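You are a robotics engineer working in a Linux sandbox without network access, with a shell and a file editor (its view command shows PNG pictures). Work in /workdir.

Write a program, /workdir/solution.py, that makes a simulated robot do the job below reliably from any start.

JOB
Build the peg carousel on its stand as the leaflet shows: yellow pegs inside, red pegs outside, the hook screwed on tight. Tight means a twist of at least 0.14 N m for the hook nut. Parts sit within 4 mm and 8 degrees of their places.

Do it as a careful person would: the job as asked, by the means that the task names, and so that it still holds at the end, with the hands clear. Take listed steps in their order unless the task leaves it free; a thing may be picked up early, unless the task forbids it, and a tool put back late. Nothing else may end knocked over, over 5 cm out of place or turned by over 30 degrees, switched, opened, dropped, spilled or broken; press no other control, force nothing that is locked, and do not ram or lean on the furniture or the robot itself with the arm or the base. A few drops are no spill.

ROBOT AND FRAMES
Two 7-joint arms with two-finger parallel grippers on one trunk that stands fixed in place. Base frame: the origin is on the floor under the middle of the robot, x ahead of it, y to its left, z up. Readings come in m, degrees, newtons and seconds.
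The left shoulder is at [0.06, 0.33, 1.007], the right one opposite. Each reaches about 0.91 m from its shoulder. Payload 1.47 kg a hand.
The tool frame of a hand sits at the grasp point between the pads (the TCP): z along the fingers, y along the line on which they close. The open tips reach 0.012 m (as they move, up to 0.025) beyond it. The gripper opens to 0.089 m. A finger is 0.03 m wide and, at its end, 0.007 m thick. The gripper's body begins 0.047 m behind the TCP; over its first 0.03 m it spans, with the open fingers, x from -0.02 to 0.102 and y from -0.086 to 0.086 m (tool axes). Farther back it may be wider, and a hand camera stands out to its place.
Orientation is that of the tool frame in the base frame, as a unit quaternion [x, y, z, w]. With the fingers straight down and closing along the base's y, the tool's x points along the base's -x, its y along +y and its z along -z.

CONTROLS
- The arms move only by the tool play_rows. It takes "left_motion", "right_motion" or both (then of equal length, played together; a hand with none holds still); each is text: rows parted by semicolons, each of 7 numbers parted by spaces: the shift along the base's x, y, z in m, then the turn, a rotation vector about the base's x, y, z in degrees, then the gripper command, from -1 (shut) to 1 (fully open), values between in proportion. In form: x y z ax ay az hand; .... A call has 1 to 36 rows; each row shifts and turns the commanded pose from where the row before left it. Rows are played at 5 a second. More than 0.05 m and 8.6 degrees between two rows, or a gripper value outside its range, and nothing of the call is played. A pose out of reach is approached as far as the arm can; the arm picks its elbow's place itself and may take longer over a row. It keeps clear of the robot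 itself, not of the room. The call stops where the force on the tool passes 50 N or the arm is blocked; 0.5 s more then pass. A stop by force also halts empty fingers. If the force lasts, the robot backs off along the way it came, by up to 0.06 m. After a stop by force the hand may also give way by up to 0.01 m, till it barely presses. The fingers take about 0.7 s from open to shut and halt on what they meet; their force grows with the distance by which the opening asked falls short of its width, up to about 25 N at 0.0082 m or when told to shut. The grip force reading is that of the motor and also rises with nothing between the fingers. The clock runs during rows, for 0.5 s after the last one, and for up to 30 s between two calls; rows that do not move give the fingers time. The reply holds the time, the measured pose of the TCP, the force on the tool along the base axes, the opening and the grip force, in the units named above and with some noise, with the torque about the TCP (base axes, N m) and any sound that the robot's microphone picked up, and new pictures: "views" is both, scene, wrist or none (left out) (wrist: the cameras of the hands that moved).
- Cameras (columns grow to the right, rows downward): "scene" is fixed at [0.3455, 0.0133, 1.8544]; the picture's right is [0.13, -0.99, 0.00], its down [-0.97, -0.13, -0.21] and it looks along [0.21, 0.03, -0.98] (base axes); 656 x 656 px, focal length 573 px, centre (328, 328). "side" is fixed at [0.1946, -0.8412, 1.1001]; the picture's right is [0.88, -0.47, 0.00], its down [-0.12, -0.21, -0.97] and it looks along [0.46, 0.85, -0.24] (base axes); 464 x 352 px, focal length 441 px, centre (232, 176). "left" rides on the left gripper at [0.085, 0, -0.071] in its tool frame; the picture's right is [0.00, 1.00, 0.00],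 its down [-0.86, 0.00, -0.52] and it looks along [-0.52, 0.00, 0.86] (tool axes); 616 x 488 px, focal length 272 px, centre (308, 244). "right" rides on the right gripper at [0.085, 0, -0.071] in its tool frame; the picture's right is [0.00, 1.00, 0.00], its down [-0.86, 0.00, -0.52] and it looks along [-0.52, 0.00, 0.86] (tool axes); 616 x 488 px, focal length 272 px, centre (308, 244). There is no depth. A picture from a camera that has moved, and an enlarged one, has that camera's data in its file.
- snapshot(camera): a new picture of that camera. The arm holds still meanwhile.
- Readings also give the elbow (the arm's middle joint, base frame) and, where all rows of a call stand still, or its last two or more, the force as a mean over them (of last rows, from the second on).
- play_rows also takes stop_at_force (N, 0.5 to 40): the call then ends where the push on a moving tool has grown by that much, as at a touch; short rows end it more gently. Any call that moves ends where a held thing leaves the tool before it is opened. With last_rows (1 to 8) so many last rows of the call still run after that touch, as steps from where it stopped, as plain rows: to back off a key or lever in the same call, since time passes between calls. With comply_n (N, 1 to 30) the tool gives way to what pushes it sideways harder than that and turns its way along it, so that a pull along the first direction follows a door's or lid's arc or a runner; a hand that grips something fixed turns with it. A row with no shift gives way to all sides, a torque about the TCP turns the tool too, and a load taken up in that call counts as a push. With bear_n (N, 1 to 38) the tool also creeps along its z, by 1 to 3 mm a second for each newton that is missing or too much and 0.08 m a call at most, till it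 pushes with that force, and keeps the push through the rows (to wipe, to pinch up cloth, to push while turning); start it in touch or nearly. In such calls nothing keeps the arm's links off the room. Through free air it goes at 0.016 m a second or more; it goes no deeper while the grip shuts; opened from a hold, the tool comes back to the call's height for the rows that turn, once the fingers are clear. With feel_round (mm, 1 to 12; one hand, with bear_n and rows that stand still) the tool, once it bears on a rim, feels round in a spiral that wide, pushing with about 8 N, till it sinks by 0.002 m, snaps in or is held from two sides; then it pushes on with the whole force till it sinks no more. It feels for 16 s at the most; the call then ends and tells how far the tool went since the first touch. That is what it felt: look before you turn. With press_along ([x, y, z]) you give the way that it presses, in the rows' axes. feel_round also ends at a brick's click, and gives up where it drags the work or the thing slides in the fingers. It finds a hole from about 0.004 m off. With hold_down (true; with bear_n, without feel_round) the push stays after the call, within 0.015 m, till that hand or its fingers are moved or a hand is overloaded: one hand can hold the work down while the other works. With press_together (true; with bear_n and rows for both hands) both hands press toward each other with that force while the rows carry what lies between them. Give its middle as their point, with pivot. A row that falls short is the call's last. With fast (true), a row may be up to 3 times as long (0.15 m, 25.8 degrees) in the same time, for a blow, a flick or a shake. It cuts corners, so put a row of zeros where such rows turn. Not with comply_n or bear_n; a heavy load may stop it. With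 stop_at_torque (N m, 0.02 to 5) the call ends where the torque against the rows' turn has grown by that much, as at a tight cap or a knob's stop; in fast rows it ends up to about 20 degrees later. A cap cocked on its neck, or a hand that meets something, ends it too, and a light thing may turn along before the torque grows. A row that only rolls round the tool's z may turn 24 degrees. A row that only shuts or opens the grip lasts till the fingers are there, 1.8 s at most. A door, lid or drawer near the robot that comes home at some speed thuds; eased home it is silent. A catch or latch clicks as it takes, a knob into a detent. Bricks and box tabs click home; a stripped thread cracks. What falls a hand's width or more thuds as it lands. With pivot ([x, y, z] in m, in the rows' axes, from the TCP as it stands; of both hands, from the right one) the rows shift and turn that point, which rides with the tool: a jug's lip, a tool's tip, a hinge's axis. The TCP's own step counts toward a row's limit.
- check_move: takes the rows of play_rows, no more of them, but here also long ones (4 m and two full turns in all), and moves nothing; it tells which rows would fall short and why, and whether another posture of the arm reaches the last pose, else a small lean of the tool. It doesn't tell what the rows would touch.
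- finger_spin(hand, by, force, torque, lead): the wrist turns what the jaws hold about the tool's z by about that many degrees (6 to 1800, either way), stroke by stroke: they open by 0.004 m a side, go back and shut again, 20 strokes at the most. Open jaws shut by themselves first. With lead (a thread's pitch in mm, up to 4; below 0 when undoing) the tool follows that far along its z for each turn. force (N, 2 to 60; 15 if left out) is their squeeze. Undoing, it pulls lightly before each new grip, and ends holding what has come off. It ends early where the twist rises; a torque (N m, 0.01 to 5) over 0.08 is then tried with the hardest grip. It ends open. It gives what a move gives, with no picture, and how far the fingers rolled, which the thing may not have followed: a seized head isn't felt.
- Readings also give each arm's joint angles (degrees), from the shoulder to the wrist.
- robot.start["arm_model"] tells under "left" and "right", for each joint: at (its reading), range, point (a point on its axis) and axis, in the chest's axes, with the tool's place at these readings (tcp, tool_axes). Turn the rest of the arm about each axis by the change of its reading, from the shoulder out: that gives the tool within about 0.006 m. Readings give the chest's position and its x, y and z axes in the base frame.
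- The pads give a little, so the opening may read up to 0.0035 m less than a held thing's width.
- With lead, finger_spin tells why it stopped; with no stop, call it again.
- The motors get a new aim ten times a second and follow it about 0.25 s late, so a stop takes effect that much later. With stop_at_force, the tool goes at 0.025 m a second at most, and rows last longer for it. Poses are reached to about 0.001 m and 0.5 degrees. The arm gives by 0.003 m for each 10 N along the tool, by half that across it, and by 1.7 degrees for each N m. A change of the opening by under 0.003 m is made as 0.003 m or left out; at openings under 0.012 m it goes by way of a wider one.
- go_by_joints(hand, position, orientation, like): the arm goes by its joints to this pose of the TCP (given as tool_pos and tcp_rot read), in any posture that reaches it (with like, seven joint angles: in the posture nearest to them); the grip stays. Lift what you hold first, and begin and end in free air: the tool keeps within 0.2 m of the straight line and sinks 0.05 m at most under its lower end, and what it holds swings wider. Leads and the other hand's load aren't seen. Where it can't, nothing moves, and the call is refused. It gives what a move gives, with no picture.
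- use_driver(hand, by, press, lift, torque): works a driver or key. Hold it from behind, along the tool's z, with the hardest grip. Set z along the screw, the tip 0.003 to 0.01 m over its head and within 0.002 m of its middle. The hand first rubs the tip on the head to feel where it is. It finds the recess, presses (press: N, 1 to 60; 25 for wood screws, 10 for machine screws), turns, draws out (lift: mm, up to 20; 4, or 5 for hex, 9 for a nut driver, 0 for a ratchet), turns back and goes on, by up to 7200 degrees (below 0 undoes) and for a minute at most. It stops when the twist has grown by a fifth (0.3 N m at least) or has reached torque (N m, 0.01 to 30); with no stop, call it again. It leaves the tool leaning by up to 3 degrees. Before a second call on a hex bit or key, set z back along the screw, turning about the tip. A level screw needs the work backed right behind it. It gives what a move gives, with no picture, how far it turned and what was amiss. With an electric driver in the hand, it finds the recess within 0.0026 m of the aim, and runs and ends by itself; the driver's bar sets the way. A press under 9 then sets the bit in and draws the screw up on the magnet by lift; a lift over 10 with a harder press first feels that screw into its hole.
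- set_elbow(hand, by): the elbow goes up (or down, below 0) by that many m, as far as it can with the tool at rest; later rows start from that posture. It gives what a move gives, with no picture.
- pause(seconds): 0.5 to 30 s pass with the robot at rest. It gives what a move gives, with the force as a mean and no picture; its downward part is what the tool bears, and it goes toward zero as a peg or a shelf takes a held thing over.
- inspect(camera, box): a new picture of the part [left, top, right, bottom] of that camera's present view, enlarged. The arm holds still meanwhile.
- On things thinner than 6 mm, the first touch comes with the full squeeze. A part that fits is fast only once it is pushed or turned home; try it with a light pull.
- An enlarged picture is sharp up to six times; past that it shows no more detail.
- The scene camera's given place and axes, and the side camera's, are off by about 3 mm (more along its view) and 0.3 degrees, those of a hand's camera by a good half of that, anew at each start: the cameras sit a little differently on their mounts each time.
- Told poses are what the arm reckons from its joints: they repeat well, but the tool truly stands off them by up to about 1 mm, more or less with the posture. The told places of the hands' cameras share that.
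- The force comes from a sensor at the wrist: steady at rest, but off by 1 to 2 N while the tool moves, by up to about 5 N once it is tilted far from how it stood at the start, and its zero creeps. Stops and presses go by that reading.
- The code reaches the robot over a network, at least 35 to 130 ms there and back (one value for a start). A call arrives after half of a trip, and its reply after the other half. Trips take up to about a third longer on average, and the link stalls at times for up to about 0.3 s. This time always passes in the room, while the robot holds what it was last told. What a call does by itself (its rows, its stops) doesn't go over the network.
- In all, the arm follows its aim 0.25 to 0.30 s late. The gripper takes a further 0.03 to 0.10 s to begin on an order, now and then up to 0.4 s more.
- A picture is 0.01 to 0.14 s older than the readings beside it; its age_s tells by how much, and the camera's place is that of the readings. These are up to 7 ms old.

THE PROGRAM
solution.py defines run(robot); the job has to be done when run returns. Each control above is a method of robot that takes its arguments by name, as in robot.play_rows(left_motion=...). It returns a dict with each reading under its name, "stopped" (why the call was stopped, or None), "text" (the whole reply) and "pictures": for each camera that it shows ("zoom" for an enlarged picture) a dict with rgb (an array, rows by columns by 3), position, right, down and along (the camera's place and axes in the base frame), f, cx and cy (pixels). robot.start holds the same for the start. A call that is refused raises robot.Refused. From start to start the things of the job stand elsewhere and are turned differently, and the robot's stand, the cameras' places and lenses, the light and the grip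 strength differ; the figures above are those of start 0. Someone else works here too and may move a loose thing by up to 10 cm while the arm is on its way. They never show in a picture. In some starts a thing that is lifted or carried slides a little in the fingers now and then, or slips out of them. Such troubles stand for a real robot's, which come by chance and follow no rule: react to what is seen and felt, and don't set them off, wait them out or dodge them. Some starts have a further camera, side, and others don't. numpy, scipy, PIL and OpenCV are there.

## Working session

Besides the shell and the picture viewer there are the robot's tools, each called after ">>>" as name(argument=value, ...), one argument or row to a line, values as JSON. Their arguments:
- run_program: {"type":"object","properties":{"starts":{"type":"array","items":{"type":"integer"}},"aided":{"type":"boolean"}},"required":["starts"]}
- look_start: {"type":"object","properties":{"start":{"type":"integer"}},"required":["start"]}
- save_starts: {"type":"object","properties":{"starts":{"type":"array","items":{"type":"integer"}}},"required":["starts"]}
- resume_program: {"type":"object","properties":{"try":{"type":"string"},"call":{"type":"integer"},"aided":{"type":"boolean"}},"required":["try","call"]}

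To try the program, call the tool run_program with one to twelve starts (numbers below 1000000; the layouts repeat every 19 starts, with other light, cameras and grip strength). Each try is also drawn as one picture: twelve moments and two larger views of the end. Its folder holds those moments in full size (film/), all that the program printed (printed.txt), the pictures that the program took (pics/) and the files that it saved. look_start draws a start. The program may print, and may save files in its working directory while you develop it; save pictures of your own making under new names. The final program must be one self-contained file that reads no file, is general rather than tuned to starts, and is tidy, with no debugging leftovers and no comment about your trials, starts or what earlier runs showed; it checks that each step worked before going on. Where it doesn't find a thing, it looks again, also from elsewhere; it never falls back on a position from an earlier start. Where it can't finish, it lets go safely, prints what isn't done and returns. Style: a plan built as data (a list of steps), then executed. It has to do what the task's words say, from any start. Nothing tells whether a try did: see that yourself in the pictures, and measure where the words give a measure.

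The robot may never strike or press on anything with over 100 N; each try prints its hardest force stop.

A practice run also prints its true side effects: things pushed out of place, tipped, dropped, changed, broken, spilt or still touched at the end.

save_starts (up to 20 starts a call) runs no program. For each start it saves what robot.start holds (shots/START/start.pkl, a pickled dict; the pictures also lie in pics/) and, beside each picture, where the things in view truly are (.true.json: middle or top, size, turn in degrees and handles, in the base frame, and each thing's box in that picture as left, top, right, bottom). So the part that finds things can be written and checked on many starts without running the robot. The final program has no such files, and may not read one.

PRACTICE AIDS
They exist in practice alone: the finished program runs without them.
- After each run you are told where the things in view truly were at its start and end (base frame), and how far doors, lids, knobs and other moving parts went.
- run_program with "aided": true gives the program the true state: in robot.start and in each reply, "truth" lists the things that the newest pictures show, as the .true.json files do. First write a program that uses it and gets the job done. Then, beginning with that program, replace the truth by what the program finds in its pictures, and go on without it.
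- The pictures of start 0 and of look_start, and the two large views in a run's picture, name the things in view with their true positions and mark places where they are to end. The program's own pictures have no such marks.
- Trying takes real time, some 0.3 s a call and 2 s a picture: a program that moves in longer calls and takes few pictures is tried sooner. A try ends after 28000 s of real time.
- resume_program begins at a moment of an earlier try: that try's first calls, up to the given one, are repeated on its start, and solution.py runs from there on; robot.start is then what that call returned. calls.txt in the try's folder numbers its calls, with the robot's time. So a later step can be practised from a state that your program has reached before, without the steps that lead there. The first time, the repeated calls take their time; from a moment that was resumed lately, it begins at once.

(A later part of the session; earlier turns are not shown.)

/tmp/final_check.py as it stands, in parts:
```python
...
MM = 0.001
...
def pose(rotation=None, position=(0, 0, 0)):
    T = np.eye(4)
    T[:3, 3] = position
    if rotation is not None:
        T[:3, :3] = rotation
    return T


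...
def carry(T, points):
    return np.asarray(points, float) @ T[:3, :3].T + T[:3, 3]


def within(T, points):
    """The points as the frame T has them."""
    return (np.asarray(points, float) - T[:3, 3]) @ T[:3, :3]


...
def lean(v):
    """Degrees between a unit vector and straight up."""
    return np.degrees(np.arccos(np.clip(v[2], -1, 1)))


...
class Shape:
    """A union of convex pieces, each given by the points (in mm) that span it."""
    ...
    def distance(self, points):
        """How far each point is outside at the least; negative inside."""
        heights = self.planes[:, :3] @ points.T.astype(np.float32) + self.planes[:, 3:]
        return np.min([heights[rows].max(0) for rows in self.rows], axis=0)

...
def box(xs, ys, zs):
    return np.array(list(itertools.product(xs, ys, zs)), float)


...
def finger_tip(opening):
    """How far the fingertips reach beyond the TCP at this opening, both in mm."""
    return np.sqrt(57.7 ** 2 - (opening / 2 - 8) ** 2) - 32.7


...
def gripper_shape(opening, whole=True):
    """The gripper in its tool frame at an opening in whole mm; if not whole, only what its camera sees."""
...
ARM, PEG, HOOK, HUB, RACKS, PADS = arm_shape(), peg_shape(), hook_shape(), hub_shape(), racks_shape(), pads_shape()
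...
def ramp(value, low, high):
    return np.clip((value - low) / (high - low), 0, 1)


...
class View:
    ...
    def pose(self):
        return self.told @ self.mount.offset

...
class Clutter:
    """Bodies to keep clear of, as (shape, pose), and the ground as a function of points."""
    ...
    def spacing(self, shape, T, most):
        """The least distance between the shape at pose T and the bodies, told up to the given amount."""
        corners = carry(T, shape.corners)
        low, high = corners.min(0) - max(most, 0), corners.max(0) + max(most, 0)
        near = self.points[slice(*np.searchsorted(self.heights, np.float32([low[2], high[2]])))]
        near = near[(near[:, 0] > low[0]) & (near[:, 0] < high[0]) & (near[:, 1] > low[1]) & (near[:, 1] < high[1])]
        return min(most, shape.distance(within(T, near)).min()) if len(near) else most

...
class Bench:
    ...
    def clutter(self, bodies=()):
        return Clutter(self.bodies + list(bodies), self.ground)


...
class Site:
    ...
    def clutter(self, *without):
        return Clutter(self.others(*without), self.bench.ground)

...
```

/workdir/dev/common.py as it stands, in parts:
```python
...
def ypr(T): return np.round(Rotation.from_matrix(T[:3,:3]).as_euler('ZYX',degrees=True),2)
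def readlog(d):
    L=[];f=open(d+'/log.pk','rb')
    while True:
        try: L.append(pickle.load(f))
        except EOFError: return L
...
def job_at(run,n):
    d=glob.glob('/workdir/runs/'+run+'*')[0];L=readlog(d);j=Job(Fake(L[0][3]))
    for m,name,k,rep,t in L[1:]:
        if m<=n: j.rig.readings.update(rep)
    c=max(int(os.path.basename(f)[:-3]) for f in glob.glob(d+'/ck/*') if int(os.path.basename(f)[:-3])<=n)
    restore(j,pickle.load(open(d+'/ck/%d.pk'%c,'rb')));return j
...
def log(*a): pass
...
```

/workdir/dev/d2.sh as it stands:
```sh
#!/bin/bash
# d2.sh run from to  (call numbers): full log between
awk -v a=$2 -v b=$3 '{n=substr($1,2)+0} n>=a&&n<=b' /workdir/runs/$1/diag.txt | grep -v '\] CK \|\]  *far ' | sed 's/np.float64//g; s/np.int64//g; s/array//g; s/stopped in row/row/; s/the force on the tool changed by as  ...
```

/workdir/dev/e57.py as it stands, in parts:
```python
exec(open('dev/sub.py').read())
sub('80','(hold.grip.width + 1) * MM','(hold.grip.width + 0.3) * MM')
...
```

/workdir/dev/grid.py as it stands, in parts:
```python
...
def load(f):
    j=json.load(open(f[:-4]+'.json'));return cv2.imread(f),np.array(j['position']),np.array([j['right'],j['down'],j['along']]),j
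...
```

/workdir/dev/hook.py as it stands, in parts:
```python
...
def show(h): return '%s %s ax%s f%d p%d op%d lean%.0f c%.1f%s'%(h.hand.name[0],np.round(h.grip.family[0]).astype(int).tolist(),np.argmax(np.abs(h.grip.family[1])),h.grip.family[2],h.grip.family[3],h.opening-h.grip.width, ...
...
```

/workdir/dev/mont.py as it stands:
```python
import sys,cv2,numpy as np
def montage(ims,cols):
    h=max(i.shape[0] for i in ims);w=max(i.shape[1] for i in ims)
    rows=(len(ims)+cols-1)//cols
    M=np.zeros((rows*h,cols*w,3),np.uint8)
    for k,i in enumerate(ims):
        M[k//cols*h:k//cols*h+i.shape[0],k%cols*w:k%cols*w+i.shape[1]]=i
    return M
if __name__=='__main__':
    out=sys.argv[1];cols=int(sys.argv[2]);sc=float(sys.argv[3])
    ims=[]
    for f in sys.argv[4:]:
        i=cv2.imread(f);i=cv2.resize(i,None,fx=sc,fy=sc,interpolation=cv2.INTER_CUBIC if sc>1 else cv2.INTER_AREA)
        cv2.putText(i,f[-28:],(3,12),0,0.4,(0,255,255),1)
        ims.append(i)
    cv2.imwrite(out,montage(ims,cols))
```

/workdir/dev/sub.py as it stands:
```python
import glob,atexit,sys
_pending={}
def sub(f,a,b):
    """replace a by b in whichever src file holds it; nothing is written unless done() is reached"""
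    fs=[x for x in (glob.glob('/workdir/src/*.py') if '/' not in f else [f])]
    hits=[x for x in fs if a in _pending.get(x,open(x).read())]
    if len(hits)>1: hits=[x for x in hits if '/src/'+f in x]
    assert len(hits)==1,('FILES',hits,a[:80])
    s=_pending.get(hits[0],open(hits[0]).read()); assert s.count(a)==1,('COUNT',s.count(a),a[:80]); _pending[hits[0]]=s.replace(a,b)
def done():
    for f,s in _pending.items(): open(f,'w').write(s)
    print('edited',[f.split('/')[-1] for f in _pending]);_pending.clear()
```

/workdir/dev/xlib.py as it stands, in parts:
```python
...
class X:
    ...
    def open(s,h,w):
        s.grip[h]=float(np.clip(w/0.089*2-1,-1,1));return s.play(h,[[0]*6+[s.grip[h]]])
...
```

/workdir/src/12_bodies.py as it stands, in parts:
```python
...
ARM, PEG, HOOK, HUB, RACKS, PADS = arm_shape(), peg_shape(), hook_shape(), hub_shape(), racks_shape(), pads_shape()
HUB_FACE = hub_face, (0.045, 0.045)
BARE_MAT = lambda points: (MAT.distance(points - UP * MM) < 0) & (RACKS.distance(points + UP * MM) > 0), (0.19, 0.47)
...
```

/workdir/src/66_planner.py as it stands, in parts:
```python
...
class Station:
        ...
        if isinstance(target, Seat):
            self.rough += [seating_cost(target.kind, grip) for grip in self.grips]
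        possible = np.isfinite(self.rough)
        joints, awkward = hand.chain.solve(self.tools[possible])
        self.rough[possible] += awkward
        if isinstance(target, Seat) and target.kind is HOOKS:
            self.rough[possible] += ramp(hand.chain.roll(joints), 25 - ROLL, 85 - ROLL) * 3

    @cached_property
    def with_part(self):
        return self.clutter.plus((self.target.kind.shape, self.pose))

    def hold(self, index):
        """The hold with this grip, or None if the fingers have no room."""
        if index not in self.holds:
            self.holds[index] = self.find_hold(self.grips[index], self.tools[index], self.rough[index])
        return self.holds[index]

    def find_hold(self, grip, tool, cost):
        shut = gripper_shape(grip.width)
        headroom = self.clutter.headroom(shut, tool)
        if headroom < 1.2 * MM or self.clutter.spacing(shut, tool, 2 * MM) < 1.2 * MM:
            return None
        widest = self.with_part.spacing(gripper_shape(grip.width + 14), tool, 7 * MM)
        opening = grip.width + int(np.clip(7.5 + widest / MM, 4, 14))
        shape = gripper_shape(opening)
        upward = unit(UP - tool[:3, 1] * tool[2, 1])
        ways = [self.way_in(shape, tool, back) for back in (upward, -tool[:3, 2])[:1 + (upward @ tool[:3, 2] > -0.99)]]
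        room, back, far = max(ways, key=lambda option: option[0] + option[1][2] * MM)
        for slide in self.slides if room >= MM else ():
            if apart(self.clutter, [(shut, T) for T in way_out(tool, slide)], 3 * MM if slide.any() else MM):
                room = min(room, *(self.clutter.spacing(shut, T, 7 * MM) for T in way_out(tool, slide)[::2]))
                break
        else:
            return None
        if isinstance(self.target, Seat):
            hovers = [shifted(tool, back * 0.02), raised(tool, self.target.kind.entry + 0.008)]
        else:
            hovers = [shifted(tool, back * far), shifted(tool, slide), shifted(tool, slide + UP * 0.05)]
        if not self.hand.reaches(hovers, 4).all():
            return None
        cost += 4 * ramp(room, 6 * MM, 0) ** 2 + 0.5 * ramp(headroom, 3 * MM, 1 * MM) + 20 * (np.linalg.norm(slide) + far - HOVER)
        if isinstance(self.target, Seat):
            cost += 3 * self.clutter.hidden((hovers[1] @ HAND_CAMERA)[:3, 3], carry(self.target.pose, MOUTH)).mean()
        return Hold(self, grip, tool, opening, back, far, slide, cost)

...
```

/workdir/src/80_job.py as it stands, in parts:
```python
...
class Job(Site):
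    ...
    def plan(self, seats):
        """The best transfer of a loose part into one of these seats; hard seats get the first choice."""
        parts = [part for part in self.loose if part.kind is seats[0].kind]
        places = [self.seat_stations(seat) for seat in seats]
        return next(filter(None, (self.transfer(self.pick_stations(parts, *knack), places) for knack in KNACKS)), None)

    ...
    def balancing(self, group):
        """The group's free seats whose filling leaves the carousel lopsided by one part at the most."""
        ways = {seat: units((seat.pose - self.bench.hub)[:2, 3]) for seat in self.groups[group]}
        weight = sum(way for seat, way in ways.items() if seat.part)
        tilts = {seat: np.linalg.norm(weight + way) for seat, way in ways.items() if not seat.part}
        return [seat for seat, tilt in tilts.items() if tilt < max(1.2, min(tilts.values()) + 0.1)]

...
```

```bash
cd /workdir && grep -n "SETBACK\|sound\|plan\|park\|free" runs/049_start149/diag.txt | cut -c1-210 | sed 's/np.float64//g; s/np.int64//g; s/array//g; s/  */ /g' | sed -n 14,60p; for r in 150 151 152 153 154 155 156; do echo $r; grep "strays\|swing back" runs/049_start$r/diag.txt | cut -c1-70; done
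```

```text
108:[228 405] plan ('arm', ([0.666, 0.402, 0.758]), ([-104., 0., 90.]), 'l [77, 0, 6] ax2 f1 p270 op14 lean1 c0.3', '->', 90, 'r [25, 0, 6] ax1 f1 p0 op12 lean0 c1.8', [(3.3)]) 3.2s
132:[260 464] plan ('arm', ([0.779, 0.217, 0.746]), ([130., -8., 90.]), 'l [77, 0, 6] ax2 f1 p255 op13 lean7 c0.4', '->', -150, 'r [25, 0, 6] ax1 f1 p0 op12 lean0 c1.8', [(3.2)]) 2.5s
154:[294 526] plan ('hook', ([ 0.427, -0.147, 0.778]), ([-51., -21., 116.]), 'l [15, 15, 6] ax2 f1 p240 op12 lean25 c0.7', '->', -90, 'r [0, 0, 57] ax1 f-1 p0 op14 lean0 c0.0', [(3.0)]) 3.8
202:[399 757] plan ('yellow peg', ([ 0.66 , -0.377, 0.799]), ([-73., 0., 0.]), 'r [0, 0, 6] ax1 f-1 p15 op14 lean15 c0.3', '->', -94, 'r [0, 0, 6] ax1 f-1 p15 op14 lean15 c0.3', []) 2.9s
219:[423 808] plan ('yellow peg', ([ 0.673, -0.15 , 0.799]), ([-113., -0., -0.]), 'r [0, 0, 6] ax1 f1 p15 op14 lean15 c0.3', '->', 86, 'r [0, 0, 6] ax1 f1 p15 op14 lean15 c0.3', []) 1.5s
236:[450 859] plan ('yellow peg', ([ 0.572, -0.272, 0.799]), ([-94., 0., -0.]), 'r [0, 0, 6] ax1 f-1 p15 op14 lean15 c0.3', '->', 26, 'r [0, 0, 6] ax1 f-1 p15 op14 lean15 c0.3', []) 2.0s
253:[478 915] plan ('yellow peg', ([ 0.659, -0.289, 0.8 ]), ([-49., 0., -0.]), 'r [0, 0, 6] ax1 f-1 p15 op14 lean15 c0.3', '->', 145, 'r [0, 0, 6] ax1 f-1 p15 op14 lean15 c0.3', []) 1.1s
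270:[504 963] plan ('yellow peg', ([ 0.44 , -0.323, 0.8 ]), ([105., -0., 0.]), 'l [0, 0, 6] ax1 f1 p15 op14 lean15 c0.4', '->', -154, 'l [0, 0, 6] ax1 f1 p15 op14 lean15 c0.3', []) 0.9s
287:[529 1014] plan ('yellow peg', ([ 0.679, -0.228, 0.799]), ([-147., -0., -0.]), 'r [0, 0, 6] ax1 f1 p0 op14 lean0 c0.4', '->', -31, 'r [0, 0, 6] ax1 f1 p0 op14 lean0 c0.4', []) 0.5s
306:[567 1074] plan ('red peg', ([ 0.655, -0.431, 0.799]), ([-105., 0., 0.]), 'r [0, 0, 6] ax1 f-1 p15 op14 lean15 c0.3', '->', 146, 'r [0, 0, 6] ax1 f-1 p15 op14 lean15 c0.3', []) 3.0s
323:[593 1125] plan ('red peg', ([ 0.509, -0.104, 0.799]), ([ 6., 0., -0.]), 'l [0, 0, 6] ax1 f-1 p15 op14 lean15 c0.3', '->', -92, 'l [0, 0, 6] ax1 f-1 p15 op14 lean15 c0.3', []) 2.0s
340:[619 1178] plan ('red peg', ([ 0.503, -0.382, 0.799]), ([-97., -0., -0.]), 'r [0, 0, 6] ax1 f1 p15 op14 lean15 c0.3', '->', 86, 'r [0, 0, 6] ax1 f1 p15 op14 lean15 c0.3', []) 1.4s
357:[646 1229] plan ('red peg', ([ 0.387, -0.352, 0.793]), ([161., 0., -0.]), 'l [0, 0, 6] ax1 f1 p15 op14 lean15 c0.9', '->', 26, 'l [0, 0, 6] ax1 f1 p15 op14 lean15 c0.3', []) 1.4s
359:[649 1239] SETBACK in pick : the fingers have no room at the red peg
372:[662 1263] plan ('red peg', ([ 0.386, -0.354, 0.79 ]), ([161., 0., -0.]), 'l [0, 0, 6] ax1 f1 p15 op14 lean15 c0.9', '->', 27, 'l [0, 0, 6] ax1 f1 p15 op14 lean15 c0.4', []) 1.4s
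389:[689 1315] plan ('red peg', ([ 0.606, -0.413, 0.799]), ([-173., -0., -0.]), 'r [0, 0, 6] ax1 f1 p0 op7 lean0 c1.7', '->', -158, 'r [0, 0, 6] ax1 f1 p0 op14 lean0 c0.4', []) 1.7s
392:[696 1330] sound: ['heard: thud']
394:[697 1332] sound: ['heard: thud']
409:[718 1367] plan ('red peg', ([ 0.602, -0.447, 0.799]), ([-23., -0., -0.]), 'r [0, 0, 6] ax1 f-1 p0 op14 lean0 c0.4', '->', -30, 'r [0, 0, 6] ax1 f-1 p0 op14 lean0 c0.4', []) 0.5s
411:[721 1376] SETBACK in recognise : the red peg is not where it was
429:[850 1543] SETBACK in survey : not all the parts are in sight
448:[960 1690] plan None 0.3s
449:[960 1690] plan None 0.3s
450:[960 1690] free
451:[960 1690] SETBACK in free : no red peg is within reach
470:[1072 1841] plan None 0.2s
471:[1072 1841] plan None 0.3s
472:[1072 1841] free
473:[1072 1841] SETBACK in free : no red peg is within reach
492:[1186 1994] plan None 0.3s
493:[1186 1994] plan None 0.3s
494:[1186 1994] free
495:[1186 1994] SETBACK in free : no red peg is within reach
514:[1296 2140] plan None 0.3s
515:[1296 2140] plan None 0.3s
516:[1296 2140] free
517:[1296 2140] SETBACK in free : no red peg is within reach
536:[1408 2291] plan None 0.3s
537:[1408 2291] plan None 0.3s
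538:[1408 2291] free
539:[1408 2291] SETBACK in free : no red peg is within reach
558:[1522 2445] plan None 0.3s
559:[1522 2445] plan None 0.3s
560:[1522 2445] free
561:[1522 2445] SETBACK in free : no red peg is within reach
150
[777 1400]    strays [ 0.2  0.1  0.9 -1.7 -0.4  0.9] -0.00069955776157
[777 1400]    swing back l [100, 0, 6] ax1 f-1 p0 op14 lean0 c0.8
[792 1428]    strays [ 0.1 -0.1  0.6 -0.7 -0.6  0.7] -0.00039297662448
151
[736 1451]    strays [-0.9 -0.1  3.1 -0.8 -0.7 -0.6] -0.00259332938484
[736 1451]    swing back r [100, 0, 6] ax1 f-1 p0 op14 lean0 c0.8
[749 1487]    strays [-0.3  0.6 -0.5  0.1  0.1  0.1] -7.39241488884301
152
[668 1293]    strays [ 2.2  0.9 -1.1 -0.5 -1.3 -0.1] 0.000997159665196
[668 1293]    swing back l [100, 0, 6] ax1 f-1 p30 op14 lean30 c2.0
[680 1319]    strays [-0.2  1.4 -0.6 -0.  -0.9  0.4] 0.000588618848054
153
[692 1319]    strays [-2.6 -0.7  0.2 -0.9 -0.2  4.2] -0.00037230014788
[692 1319]    swing back l [100, 0, 6] ax1 f-1 p30 op13 lean30 c2.1
[706 1348]    strays [-2.2 -0.2  0.7 -0.5  0.2  2. ] -0.00090671933537
[706 1348]    swing back l [100, 0, 6] ax1 f-1 p30 op13 lean30 c1.9
[720 1375]    strays [ 0.3 -0.6  0.1 -1.  -0.2  1.4] -0.00039659125538
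154
[794 1562]    strays [-0.3  1.4 -0.   0.4 -0.8 -0.7] -0.00011271815303
[794 1562]    swing back l [100, 0, 6] ax1 f1 p15 op14 lean15 c0.9
[808 1591]    strays [-0.1  0.1  0.3  0.7 -0.5 -0.5] -0.00043080222079
155
[732 1373]    strays [-0.8  0.  -0.3  0.1  0.3  0.7] 0.000175412545322
[732 1373]    swing back l [100, 0, 6] ax1 f-1 p0 op14 lean0 c0.8
[745 1399]    strays [-1.5  0.2 -0.1  0.2  0.4  0.8] 7.391119405138895
156
[864 1598]    strays [-0.9  0.1  1.7  1.1 -1.1 -1. ] 0.000121380840472
[864 1598]    swing back r [100, 0, 6] ax1 f-1 p0 op14 lean0 c0.8
[877 1629]    strays [-0.8  0.3  1.1  1.2 -1.  -0.9] 0.000169099131197
```

View /workdir/runs/049_start149/film.png

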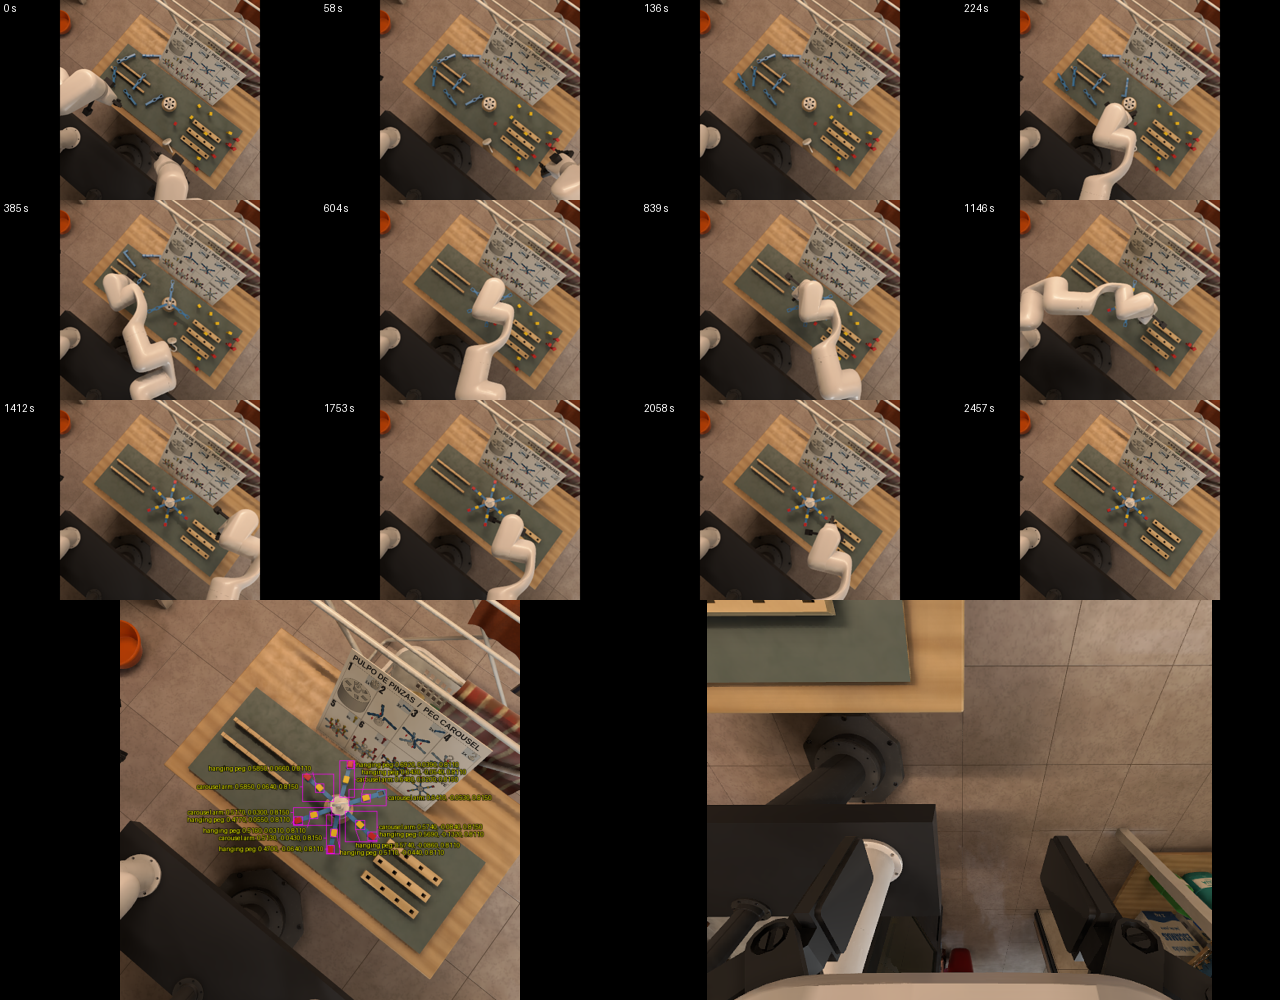

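```bash
cd /workdir && dev/d2.sh 049_start149 688 702 200; cat dev/pk.py dev/pc.py | head -40; python - <<'EOF'
exec(open('/workdir/dev/common.py').read())
L=readlog('/workdir/runs/049_start149')
for n,name,k,rep,t in L:
    if 688<=n<=698 and name!='inspect':
        print(n,name,rep.get('t'),rep.get('right_tool_pos'),rep.get('right_opening'),rep.get('right_contact_force'),rep.get('stopped'),[len(v.split(';')) for a,v in k.items() if 'motion' in a],{a:v for a,v in k.items() if 'motion' not in a})
    elif 688<=n<=698: print(n,name,k)
EOF
```

```text
689 host [0.81] 150 [ 0.3 1.6 0.5 -0.5 0.1 0.4]
689 check red peg [0.91, 0.91, 0.91, 0.47] 92 beside 0.1 proud -0.1 askew 3.0
689 plan ('red peg', ([ 0.606, -0.413, 0.799]), ([-173., -0., -0.]), 'r [0, 0, 6] ax1 f1 p0 op7 lean0 c1.7', '->', -158, 'r [0, 0, 6] ax1 f1 p0 op14 lean0 c0.4', []) 1.7s
692 refit red peg 0.96 116 [ 0. 0.6 0.4 0.2 0.3 -0. ]
693 refit red peg 0.96 117 [-0.4 -0.9 0. -0.2 -0.4 -1. ]
696 sound: ['heard: thud']
696 seized 15.8 [-0.3 0.1 0.4] 27.6
697 sound: ['heard: thud']
699 in hand 0.94 [-0.1 -0.1 0.3 -0.8 -0.2 -0.1]
699 host [0.15, 0.62, 0.06, 0.21, 0.08, 0.82] 180 [-1.7 -2.6 0.4 0.2 -0.3 5.3]
701 lined up 0.82 [-2.2 6.7 0.9 0.2 -0.3 5.3] left [ 0.3 -0.2 57.1 0.1 0. 0.3]
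import sys,glob,cv2,numpy as np
# pk.py run:call ...  -> dev/m1.png of the fit shots at these call numbers
ims=[]
for a in sys.argv[1:]:
    r,n=a.split(':') if ':' in a else (r,a)
    fs=sorted(glob.glob('/workdir/runs/%s/fits/%04d_*'%(r,int(n)-1)))
    if fs: ims.append(cv2.resize(cv2.imread(fs[0]),(440,350),interpolation=cv2.INTER_AREA))
    else: print('none',a)
while len(ims)%3: ims.append(ims[0]*0)
cv2.imwrite('/workdir/dev/m1.png',np.vstack([np.hstack(ims[k:k+3]) for k in range(0,len(ims),3)]))
exec(open('/workdir/dev/common.py').read())
# pc.py run:n ... -> dev/m1.png of the raw pictures of these calls (log numbers)
ims=[];last=None
for a in sys.argv[1:]:
    r,n=a.split(':') if ':' in a else (r,a)
    if r!=last: L={x[0]:x for x in readlog('/workdir/runs/'+r)};last=r
    m=max(k for k in L if k<int(n) and L[k][1]=='inspect')
    im=cv2.resize(decode(L[m][3]['pictures']['zoom'])['rgb'][...,::-1],(440,350),interpolation=cv2.INTER_AREA).copy();cv2.putText(im,'%d %s'%(m+1,L[m][2]['camera']),(5,18),0,.6,(255,255,255),2);ims.append(im)
while len(ims)%3: ims.append(ims[0]*0)
cv2.imwrite('/workdir/dev/m1.png',np.vstack([np.hstack(ims[k:k+3]) for k in range(0,len(ims),3)]))
688 inspect {'camera': 'left', 'box': [148, 120, 348, 278]}
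689 play_rows 1321.5 [0.4741, -0.0584, 0.8758] 0.0 [-0.3, 0.2, -0.3] None [19] {}
690 play_rows 1324.7 [0.6056, -0.4138, 0.9] 0.0228 [-0.3, 0.2, -0.1] None [13] {}
691 inspect {'camera': 'right', 'box': [254, 172, 356, 254]}
692 inspect {'camera': 'right', 'box': [301, 180, 404, 262]}
693 play_rows 1326.4 [0.6062, -0.4136, 0.8607] 0.0228 [-0.2, 0.1, 0.2] None [4] {}
694 play_rows 1328.6 [0.6051, -0.4133, 0.8241] 0.0228 [-0.3, 0.2, -0.1] None [8] {'stop_at_force': 7}
695 play_rows 1329.6 [0.6052, -0.4133, 0.8244] 0.0158 [-0.3, 0.1, 0.4] None [1] {}
696 play_rows 1331.7 [0.6054, -0.4132, 0.9002] 0.0158 [-0.2, 0.0, -0.3] None [7] {}
697 play_rows 1335.3 [0.4652, -0.0575, 0.9128] 0.0158 [-0.4, 0.0, -0.2] None [15] {}
698 inspect {'camera': 'right', 'box': [94, 1, 515, 335]}
```

```bash
cd /workdir && python dev/pk.py 049_start149:692 693 699 721 && python - <<'EOF'
exec(open('/workdir/dev/common.py').read())
j=job_at('049_start149',688)
for p in j.loose: print(p.kind.name,p.pose[:3,3],ypr(p.pose))
print(j.bench.mat[:3,3],ypr(j.bench.mat))
L=readlog('/workdir/runs/049_start149')
for n,name,k,rep,t in L:
    if n in (694,695): print(rep['right_tcp_rot'],ypr(pose(Rotation.from_quat(rep['right_tcp_rot']).as_matrix())), rep['text'])
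EOF
```

```text
red peg [ 0.6058 -0.4132  0.7989] [-172.68   -0.22   -0.05]
red peg [ 0.6032 -0.4463  0.7984] [-22.02   0.12   0.03]
[ 0.5587 -0.0096  0.7486] [0.12 0.   0.  ]
[0.998, 0.065, -0.002, 0.001] [  7.45   0.24 179.9 ] t: 1328.6
left_tool_pos: [0.3299, 0.5118, 1.0074]
left_tcp_rot: [1.0, 0.0, -0.001, 0.0]
left_contact_force: [-0.3, 0.4, 0.1]
left_torque: [-0.07, -0.03, -0.02]
left_opening: 0.0
left_grasp_force: 22.7
left_joint angles: [-25.3, -30.0, -7.1, 137.9, -3.8, 72.0, -30.3]
left_elbow: [-0.0341, 0.292, 1.2869]
right_tool_pos: [0.6051, -0.4133, 0.8241]
right_tcp_rot: [0.998, 0.065, -0.002, 0.001]
right_contact_force: [-0.3, 0.2, -0.1]
right_torque: [-0.03, -0.05, 0.0]
right_opening: 0.0228
right_grasp_force: 0.1
right_joint angles: [-9.5, 25.5, 1.0, 107.7, -0.7, 47.0, -15.6]
right_elbow: [0.2309, -0.358, 1.249]
right joints allow a turn about the tool's z of: [230.0, -190.0]
chest position: [0.0001, 0.0001, 1.0069]
chest axes: [[1.0, 0.0, 0.0], [0.0, 1.0, 0.0], [0.0, 0.0, 1.0]]
[0.998, 0.065, -0.002, 0.001] [  7.45   0.24 179.9 ] t: 1329.6
left_tool_pos: [0.33, 0.5117, 1.0074]
left_tcp_rot: [1.0, 0.0, -0.001, 0.0]
left_contact_force: [-0.3, 0.4, 0.1]
left_mean force: [-0.23, 0.42, 0.06]
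left_torque: [-0.06, -0.03, -0.02]
left_opening: 0.0
left_grasp_force: 23.1
left_joint angles: [-25.3, -30.0, -7.1, 137.9, -3.8, 72.0, -30.3]
left_elbow: [-0.0341, 0.292, 1.2869]
right_tool_pos: [0.6052, -0.4133, 0.8244]
right_tcp_rot: [0.998, 0.065, -0.002, 0.001]
right_contact_force: [-0.3, 0.1, 0.4]
right_mean force: [-0.24, 0.17, 0.15]
right_torque: [0.01, -0.03, 0.0]
right_opening: 0.0158
right_grasp_force: 27.6
right_joint angles: [-9.5, 25.4, 1.0, 107.7, -0.7, 47.0, -15.6]
right_elbow: [0.2309, -0.358, 1.249]
right joints allow a turn about the tool's z of: [230.0, -190.0]
chest position: [0.0001, 0.0001, 1.0069]
chest axes: [[1.0, 0.0, 0.0], [0.0, 1.0, 0.0], [0.0, 0.0, 1.0]]
heard: thud
```

View /workdir/dev/m1.png

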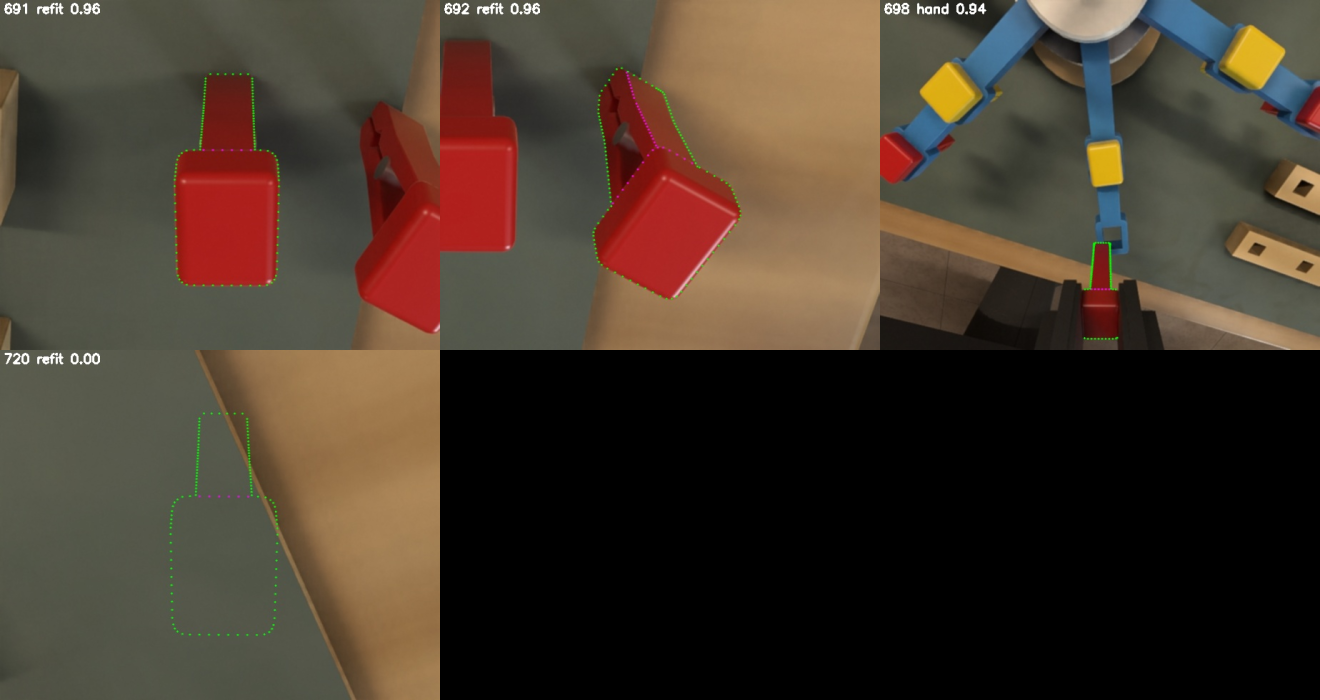

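```bash
cd /workdir && cat src/40_clutter.py; cat > dev/t38.py <<'EOF'
exec(open('/workdir/dev/common.py').read())
import re
def hull_finger(opening):
    f=np.vstack([box((-15,15),(0,7),(-38,0)),box((-8,8),(1,13),(-45,-12))])
    return Shape([(f+(0,opening/2,finger_tip(opening)))*(1,s,1) for s in (1,-1)],2.0)
rows=[]
for d in sorted(glob.glob('/workdir/runs/04[1-79]_*')):
    run=os.path.basename(d)
    if not os.path.exists(d+'/log.pk') or not os.path.exists(d+'/diag.txt'): continue
    L={x[0]:x for x in readlog(d)};txt=open(d+'/diag.txt').read().split('\n');cks=sorted(int(os.path.basename(f)[:-3]) for f in glob.glob(d+'/ck/*'))
    if 1 not in L: continue
    for i,l in enumerate(txt):
        m=re.match(r'\[(\d+) \d+\] +seized',l)
        if not m: continue
        n=int(m[1])-1;k=L[n][2];h='left' if 'left_motion' in k else 'right';rep=L[n-1][3]
        T=pose(Rotation.from_quat(rep[h+'_tcp_rot']).as_matrix(),rep[h+'_tool_pos']);op=round(rep[h+'_opening']*1e3)
        if T[2,3]>.87: continue
        c=pickle.load(open(d+'/ck/%d.pk'%max(x for x in cks if x<n),'rb'));tip=carry(T,(0,0,.018))
        P=[(nm,P) for nm,P,_ in c['loose'] if 'peg' in nm and P[2,2]>.95 and np.linalg.norm(P[:2,3]-tip[:2])>.016]
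        if not P: continue
        for nm,Q in P:
            if np.linalg.norm(Q[:2,3]-tip[:2])>.1: continue
            s=gripper_shape(op).distance(within(T,carry(Q,PEG.cloud))).min()
            if s<.008:
                s2=hull_finger(op).distance(within(T,carry(Q,PEG.cloud))).min()
                later=[pickle.load(open(d+'/ck/%d.pk'%x,'rb')) for x in cks if x>n]
                sb=[x[:90] for x in txt[i:] if 'not where it was' in x and nm in x]
                print(run,n,nm,Q[:3,3].round(3),'op',op,'room %.1f hull %.1f'%(s*1e3,s2*1e3),sb[:1],flush=True)
        rows.append(1)
print(len(rows))
EOF
time python dev/t38.py
```

```text
# ---------------------------------------------------------------- keeping clear

class Clutter:
    """Bodies to keep clear of, as (shape, pose), and the ground as a function of points."""

    def __init__(self, bodies, ground):
        self.bodies, self.ground = list(bodies), ground
        points = np.vstack([carry(T, shape.cloud) for shape, T in bodies] or [np.zeros((0, 3))])
        self.points = points[np.argsort(points[:, 2])].astype(np.float32)
        self.heights = self.points[:, 2].copy()

    def plus(self, *bodies):
        return Clutter(self.bodies + list(bodies), self.ground)

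    def headroom(self, shape, T):
        """How far the shape at pose T is above the ground."""
        corners = carry(T, shape.corners)
        return (corners[:, 2] - self.ground(corners)).min()

    def spacing(self, shape, T, most):
        """The least distance between the shape at pose T and the bodies, told up to the given amount."""
        corners = carry(T, shape.corners)
        low, high = corners.min(0) - max(most, 0), corners.max(0) + max(most, 0)
        near = self.points[slice(*np.searchsorted(self.heights, np.float32([low[2], high[2]])))]
        near = near[(near[:, 0] > low[0]) & (near[:, 0] < high[0]) & (near[:, 1] > low[1]) & (near[:, 1] < high[1])]
        return min(most, shape.distance(within(T, near)).min()) if len(near) else most

    def hidden(self, eye, points):
        """Which points the bodies hide from the eye."""
        return np.min([shape.first_hit(within(T, eye), within(T, points)) for shape, T in self.bodies], axis=0) < 1

    def gap(self, shape, T, most=0.02):
        return self.spacing(shape, T, min(most, self.headroom(shape, T)))


def sweep(A, B, turns=0, step=0.02, degrees=4.0):
    """Tool poses on the straight way from A to B, rolling by so many extra turns about the tool's z."""
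    across = np.cross(A[:3, 2], B[:3, 2])
    swing = units(across) * np.arctan2(np.linalg.norm(across), A[:3, 2] @ B[:3, 2])
    rest = (spin(swing) @ A[:3, :3]).T @ B[:3, :3]
    roll = heading(rest[:, 0]) + 360 * turns
    shift = B[:3, 3] - A[:3, 3]
    count = 1 + int(max(np.linalg.norm(shift) / step, np.hypot(roll, np.degrees(np.linalg.norm(swing))) / degrees))
    return [pose(spin(swing * s) @ A[:3, :3] @ turn(roll * s), A[:3, 3] + shift * s) for s in np.arange(1, count + 1) / count]


def eased(path):
    """Rows along a finely sampled path: two samples a row, but slower at both ends."""
    last = len(path) - 1
    count = int(np.ceil(last / 2)) + 2
    speeds = np.minimum(1, np.minimum(np.arange(count) + 0.7, np.arange(count)[::-1] + 0.35) / 2)
    places = np.cumsum(speeds) / speeds.sum() * last
    while np.diff(places, prepend=0).max() > 2.1:
        speeds = np.insert(speeds, len(speeds) // 2, speeds.max())
        places = np.cumsum(speeds) / speeds.sum() * last
    index = np.minimum(places.astype(int), last - 1)
    return [blend(path[k], path[k + 1], at - k) for k, at in zip(index, places)]
041_start112 493 red peg [ 0.495 -0.258  0.799] op 30 room 5.5 hull 6.3 []
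041_start113 454 yellow peg [ 0.59  -0.426  0.8  ] op 30 room 7.5 hull 7.5 []
041_start114 420 yellow peg [ 0.62  -0.43   0.799] op 29 room 5.9 hull 5.6 []
041_start114 474 red peg [ 0.655 -0.43   0.799] op 26 room 4.5 hull 5.4 []
041_start115 628 red peg [ 0.783 -0.228  0.798] op 34 room 6.0 hull 6.0 []
041_start116 535 red peg [ 0.63  -0.494  0.799] op 28 room 6.3 hull 8.4 []
041_start117 308 red peg [ 0.548 -0.365  0.799] op 30 room 7.0 hull 8.9 []
041_start22 331 red peg [ 0.548 -0.365  0.799] op 30 room 6.6 hull 8.6 []
043_start124 413 red peg [0.518 0.003 0.799] op 26 room 7.7 hull 11.9 []
043_start124 521 yellow peg [ 0.454 -0.363  0.798] op 26 room 3.0 hull 4.0 []
045_start124 550 yellow peg [ 0.449 -0.402  0.798] op 25 room 4.7 hull 4.8 []
045_start127 443 red peg [ 0.546 -0.442  0.798] op 30 room 6.6 hull 8.2 []
045_start128 107 red peg [0.6   0.26  0.799] op 27 room 7.1 hull 11.2 []
045_start128 505 red peg [ 0.767 -0.236  0.798] op 28 room 5.8 hull 7.3 []
045_start129 441 red peg [ 0.409 -0.419  0.799] op 30 room 7.4 hull 8.7 []
045_start130 630 red peg [ 0.602 -0.449  0.797] op 23 room 2.9 hull 0.2 []
045_start131 527 red peg [ 0.495 -0.258  0.798] op 30 room 6.6 hull 7.8 []
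045_start132 342 yellow peg [ 0.589 -0.428  0.8  ] op 30 room 6.5 hull 6.6 []
046_start133 413 yellow peg [ 0.62  -0.43   0.798] op 29 room 6.5 hull 5.9 []
046_start133 466 red peg [ 0.655 -0.43   0.798] op 26 room 4.7 hull 5.5 []
046_start134 445 red peg [ 0.759 -0.316  0.799] op 30 room 7.6 hull 7.6 []
046_start134 592 red peg [ 0.783 -0.228  0.798] op 34 room 7.2 hull 7.3 []
046_start135 554 red peg [ 0.632 -0.491  0.797] op 29 room 5.3 hull 7.2 []
046_start136 323 red peg [ 0.548 -0.364  0.799] op 30 room 6.9 hull 8.7 []
046_start138 528 red peg [ 0.771 -0.216  0.798] op 25 room 3.9 hull 3.9 ['[713 1358] SETBACK in recognise : the red peg is not where it was']
046_start139 512 red peg [ 0.697 -0.366  0.798] op 19 room 2.4 hull 8.2 []
046_start139 622 red peg [ 0.735 -0.345  0.798] op 26 room 5.4 hull 5.7 []
046_start139 676 red peg [ 0.734 -0.345  0.798] op 26 room 6.1 hull 6.9 []
046_start140 441 yellow peg [ 0.729 -0.166  0.799] op 26 room 5.0 hull 5.8 []
047_start141 645 red peg [ 0.712 -0.34   0.797] op 29 room 5.7 hull 7.5 []
047_start141 701 red peg [ 0.711 -0.339  0.798] op 26 room 4.2 hull 5.4 []
047_start142 464 red peg [ 0.663 -0.4    0.797] op 21 room 2.7 hull -0.0 []
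047_start143 479 yellow peg [ 0.448 -0.4    0.8  ] op 24 room 2.7 hull 3.0 []
047_start146 465 red peg [ 0.547 -0.441  0.798] op 30 room 6.4 hull 7.9 []
047_start147 106 red peg [0.6   0.26  0.799] op 24 room 6.8 hull 15.4 []
047_start147 475 red peg [ 0.766 -0.238  0.799] op 30 room 7.3 hull 5.5 []
047_start148 437 red peg [ 0.409 -0.421  0.798] op 30 room 7.2 hull 8.8 []
049_start149 695 red peg [ 0.603 -0.446  0.798] op 23 room 1.9 hull -1.0 ['[721 1376] SETBACK in recognise : the red peg is not where it was']
049_start150 477 red peg [ 0.495 -0.26   0.798] op 30 room 6.6 hull 7.5 []
049_start151 427 yellow peg [ 0.589 -0.426  0.798] op 30 room 7.3 hull 7.3 []
049_start152 429 yellow peg [ 0.62  -0.43   0.798] op 29 room 6.9 hull 7.1 []
049_start152 459 red peg [ 0.655 -0.429  0.799] op 26 room 4.7 hull 5.4 []
049_start153 459 yellow peg [ 0.583 -0.372  0.798] op 30 room 7.4 hull 7.5 []
049_start153 580 red peg [ 0.783 -0.229  0.798] op 34 room 5.8 hull 6.1 []
049_start154 455 red peg [ 0.631 -0.495  0.799] op 29 room 6.0 hull 7.5 []
049_start155 327 red peg [ 0.548 -0.365  0.798] op 30 room 7.2 hull 9.0 []
826
real	0m4.307s
user	0m2.203s
sys	0m1.120s
```

```bash
cd /workdir && cat > dev/t39.py <<'EOF'
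exec(open('/workdir/dev/common.py').read())
log=shot=lambda *a:0
cases='043_start124:521 045_start124:550 045_start130:630 046_start133:466 046_start138:528 046_start139:512 047_start141:701 047_start142:464 047_start143:479 049_start149:695 049_start152:459 049_start154:455'
for c in cases.split():
    run,n=c.split(':');j=job_at(run,int(n))
    group=next(g for g,s in j.groups.items() if not all(x.part for x in s));seats=[s for s in j.groups[group] if not s.part]
    t=time.time();r=j.plan(j.balancing(group)) or j.plan(seats);h=r.pick
    others=[p for p in j.loose if p is not h.station.target and p.kind.shape is PEG and p.pose[2,2]>.95]
    room=min([gripper_shape(h.opening).distance(within(h.tool,carry(p.pose,PEG.cloud))).min() for p in others],default=1)
    print(c,h.station.pose[:3,3].round(3),show(h),'->',show(r.place),len(r.passes),'room %.1f'%(room*1e3),'%.1fs'%(time.time()-t),flush=True)
EOF
python dev/t39.py; cat > dev/e58.py <<'EOF'
exec(open('dev/sub.py').read())
sub('12','''HUB_FACE = hub_face''','''BERTH = Shape([box((-10, 10), (-8, 8), (0, 19))], 2.0)
HUB_FACE = hub_face''')
sub('40','''    def headroom(self''','''    @cached_property
    def berths(self):
        """The heads of the upright pegs, which topple at the lightest touch, with some room over them."""
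        return Clutter([(BERTH, T) for shape, T in self.bodies if shape is PEG and lean(T[:3, 2]) < 10], None)

    def headroom(self''')
sub('66','''        if isinstance(self.target, Seat):
            cost += 3 * self.clutter.hidden''','''        cost += 5 * ramp(self.clutter.berths.spacing(shape, tool, 4.5 * MM), 4.5 * MM, 0)
        if isinstance(self.target, Seat):
            cost += 3 * self.clutter.hidden''')
done()
EOF
python dev/e58.py; python dev/t39.py; grep -n -A4 "^def ramp" src/*.py
```

```text
043_start124:521 [ 0.454 -0.363  0.799] r [0, 0, 6] ax1 f1 p345 op10 lean15 c0.9 -> r [0, 0, 6] ax1 f1 p345 op11 lean15 c0.9 0 room 4.3 4.5s
045_start124:550 [ 0.454 -0.363  0.799] r [0, 0, 6] ax1 f1 p345 op9 lean15 c0.9 -> r [0, 0, 6] ax1 f1 p345 op13 lean15 c0.4 0 room 3.9 1.1s
045_start130:630 [ 0.605 -0.416  0.799] r [0, 0, 6] ax1 f1 p0 op7 lean0 c1.3 -> r [0, 0, 6] ax1 f1 p0 op14 lean0 c0.4 0 room 3.3 1.5s
046_start133:466 [ 0.619 -0.429  0.799] r [0, 0, 6] ax1 f1 p345 op10 lean15 c0.5 -> r [0, 0, 6] ax1 f1 p345 op14 lean15 c0.4 0 room 4.9 0.7s
046_start138:528 [ 0.785 -0.253  0.799] r [0, 0, 6] ax1 f1 p15 op9 lean15 c0.6 -> r [0, 0, 6] ax1 f1 p15 op14 lean15 c0.3 0 room 4.7 0.5s
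046_start139:512 [ 0.715 -0.323  0.757] r [0, 0, -42] ax0 f-1 p120 op9 lean34 c7.4 -> l [0, 0, 6] ax1 f1 p0 op14 lean0 c0.4 1 room 2.6 1.6s
047_start141:701 [ 0.709 -0.306  0.799] r [0, 0, 6] ax1 f1 p15 op10 lean15 c1.1 -> r [0, 0, 6] ax1 f1 p15 op14 lean15 c0.4 0 room 3.8 1.4s
047_start142:464 [ 0.631 -0.415  0.798] r [0, 0, 6] ax1 f-1 p345 op5 lean15 c1.7 -> r [0, 0, 6] ax1 f-1 p345 op14 lean15 c0.3 0 room 2.5 1.3s
047_start143:479 [ 0.454 -0.361  0.8  ] r [0, 0, 6] ax1 f1 p345 op8 lean15 c0.9 -> r [0, 0, 6] ax1 f1 p345 op12 lean15 c0.6 0 room 4.4 1.3s
049_start149:695 [ 0.606 -0.413  0.799] r [0, 0, 6] ax1 f1 p0 op7 lean0 c1.7 -> r [0, 0, 6] ax1 f1 p0 op14 lean0 c0.4 0 room 2.6 1.7s
049_start152:459 [ 0.62  -0.43   0.799] r [0, 0, 6] ax1 f-1 p345 op10 lean15 c0.7 -> r [0, 0, 6] ax1 f-1 p345 op14 lean15 c0.4 0 room 4.4 0.8s
049_start154:455 [ 0.587 -0.507  0.799] r [0, 0, 6] ax1 f-1 p15 op13 lean15 c0.3 -> r [0, 0, 6] ax1 f-1 p15 op14 lean15 c0.3 0 room 6.1 1.7s
edited ['12_bodies.py', '40_clutter.py', '66_planner.py']
043_start124:521 [ 0.449 -0.402  0.799] r [0, 0, 6] ax1 f1 p0 op11 lean0 c1.5 -> r [0, 0, 6] ax1 f1 p0 op14 lean0 c0.8 0 room 4.5 5.2s
045_start124:550 [ 0.449 -0.402  0.799] r [0, 0, 6] ax1 f1 p0 op11 lean0 c1.6 -> r [0, 0, 6] ax1 f1 p0 op14 lean0 c0.7 0 room 4.4 1.8s
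045_start130:630 [ 0.605 -0.416  0.799] r [0, 0, 6] ax0 f-1 p345 op14 lean15 c1.0 -> r [0, 0, 6] ax0 f-1 p345 op14 lean15 c2.0 0 room 11.7 2.0s
046_start133:466 [ 0.619 -0.429  0.799] r [0, 0, 6] ax1 f1 p0 op11 lean0 c0.8 -> r [0, 0, 6] ax1 f1 p0 op14 lean0 c0.5 0 room 4.5 0.9s
046_start138:528 [ 0.785 -0.253  0.799] r [0, 0, 6] ax1 f1 p15 op10 lean15 c0.5 -> r [0, 0, 6] ax1 f1 p15 op14 lean15 c0.4 0 room 5.1 0.5s
046_start139:512 [ 0.715 -0.323  0.757] r [0, 0, -42] ax0 f-1 p120 op9 lean34 c11.1 -> l [0, 0, 6] ax1 f1 p0 op14 lean0 c0.4 1 room 2.6 1.4s
047_start141:701 [ 0.709 -0.306  0.799] r [0, 0, 6] ax1 f1 p0 op11 lean0 c1.1 -> r [0, 0, 6] ax1 f1 p0 op14 lean0 c0.5 0 room 4.0 1.4s
047_start142:464 [ 0.631 -0.415  0.798] r [0, 0, 6] ax1 f1 p15 op13 lean15 c1.4 -> r [0, 0, 6] ax1 f1 p15 op14 lean15 c1.4 0 room 6.1 1.7s
047_start143:479 [ 0.454 -0.361  0.8  ] r [0, 0, 6] ax1 f1 p345 op8 lean15 c1.4 -> r [0, 0, 6] ax1 f1 p345 op12 lean15 c0.6 0 room 4.4 2.0s
049_start149:695 [ 0.606 -0.413  0.799] r [0, 0, 6] ax0 f1 p15 op14 lean15 c1.0 -> r [0, 0, 6] ax0 f1 p15 op14 lean15 c2.0 0 room 11.8 2.2s
049_start152:459 [ 0.62  -0.43   0.799] r [0, 0, 6] ax1 f1 p0 op10 lean0 c0.6 -> r [0, 0, 6] ax1 f1 p0 op14 lean0 c0.5 0 room 5.2 0.9s
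049_start154:455 [ 0.587 -0.507  0.799] r [0, 0, 6] ax1 f-1 p15 op13 lean15 c0.3 -> r [0, 0, 6] ax1 f-1 p15 op14 lean15 c0.3 0 room 6.1 1.8s
src/20_vision.py:5:def ramp(value, low, high):
src/20_vision.py-6-    return np.clip((value - low) / (high - low), 0, 1)
src/20_vision.py-7-
src/20_vision.py-8-
src/20_vision.py-9-COLOURS = {
```

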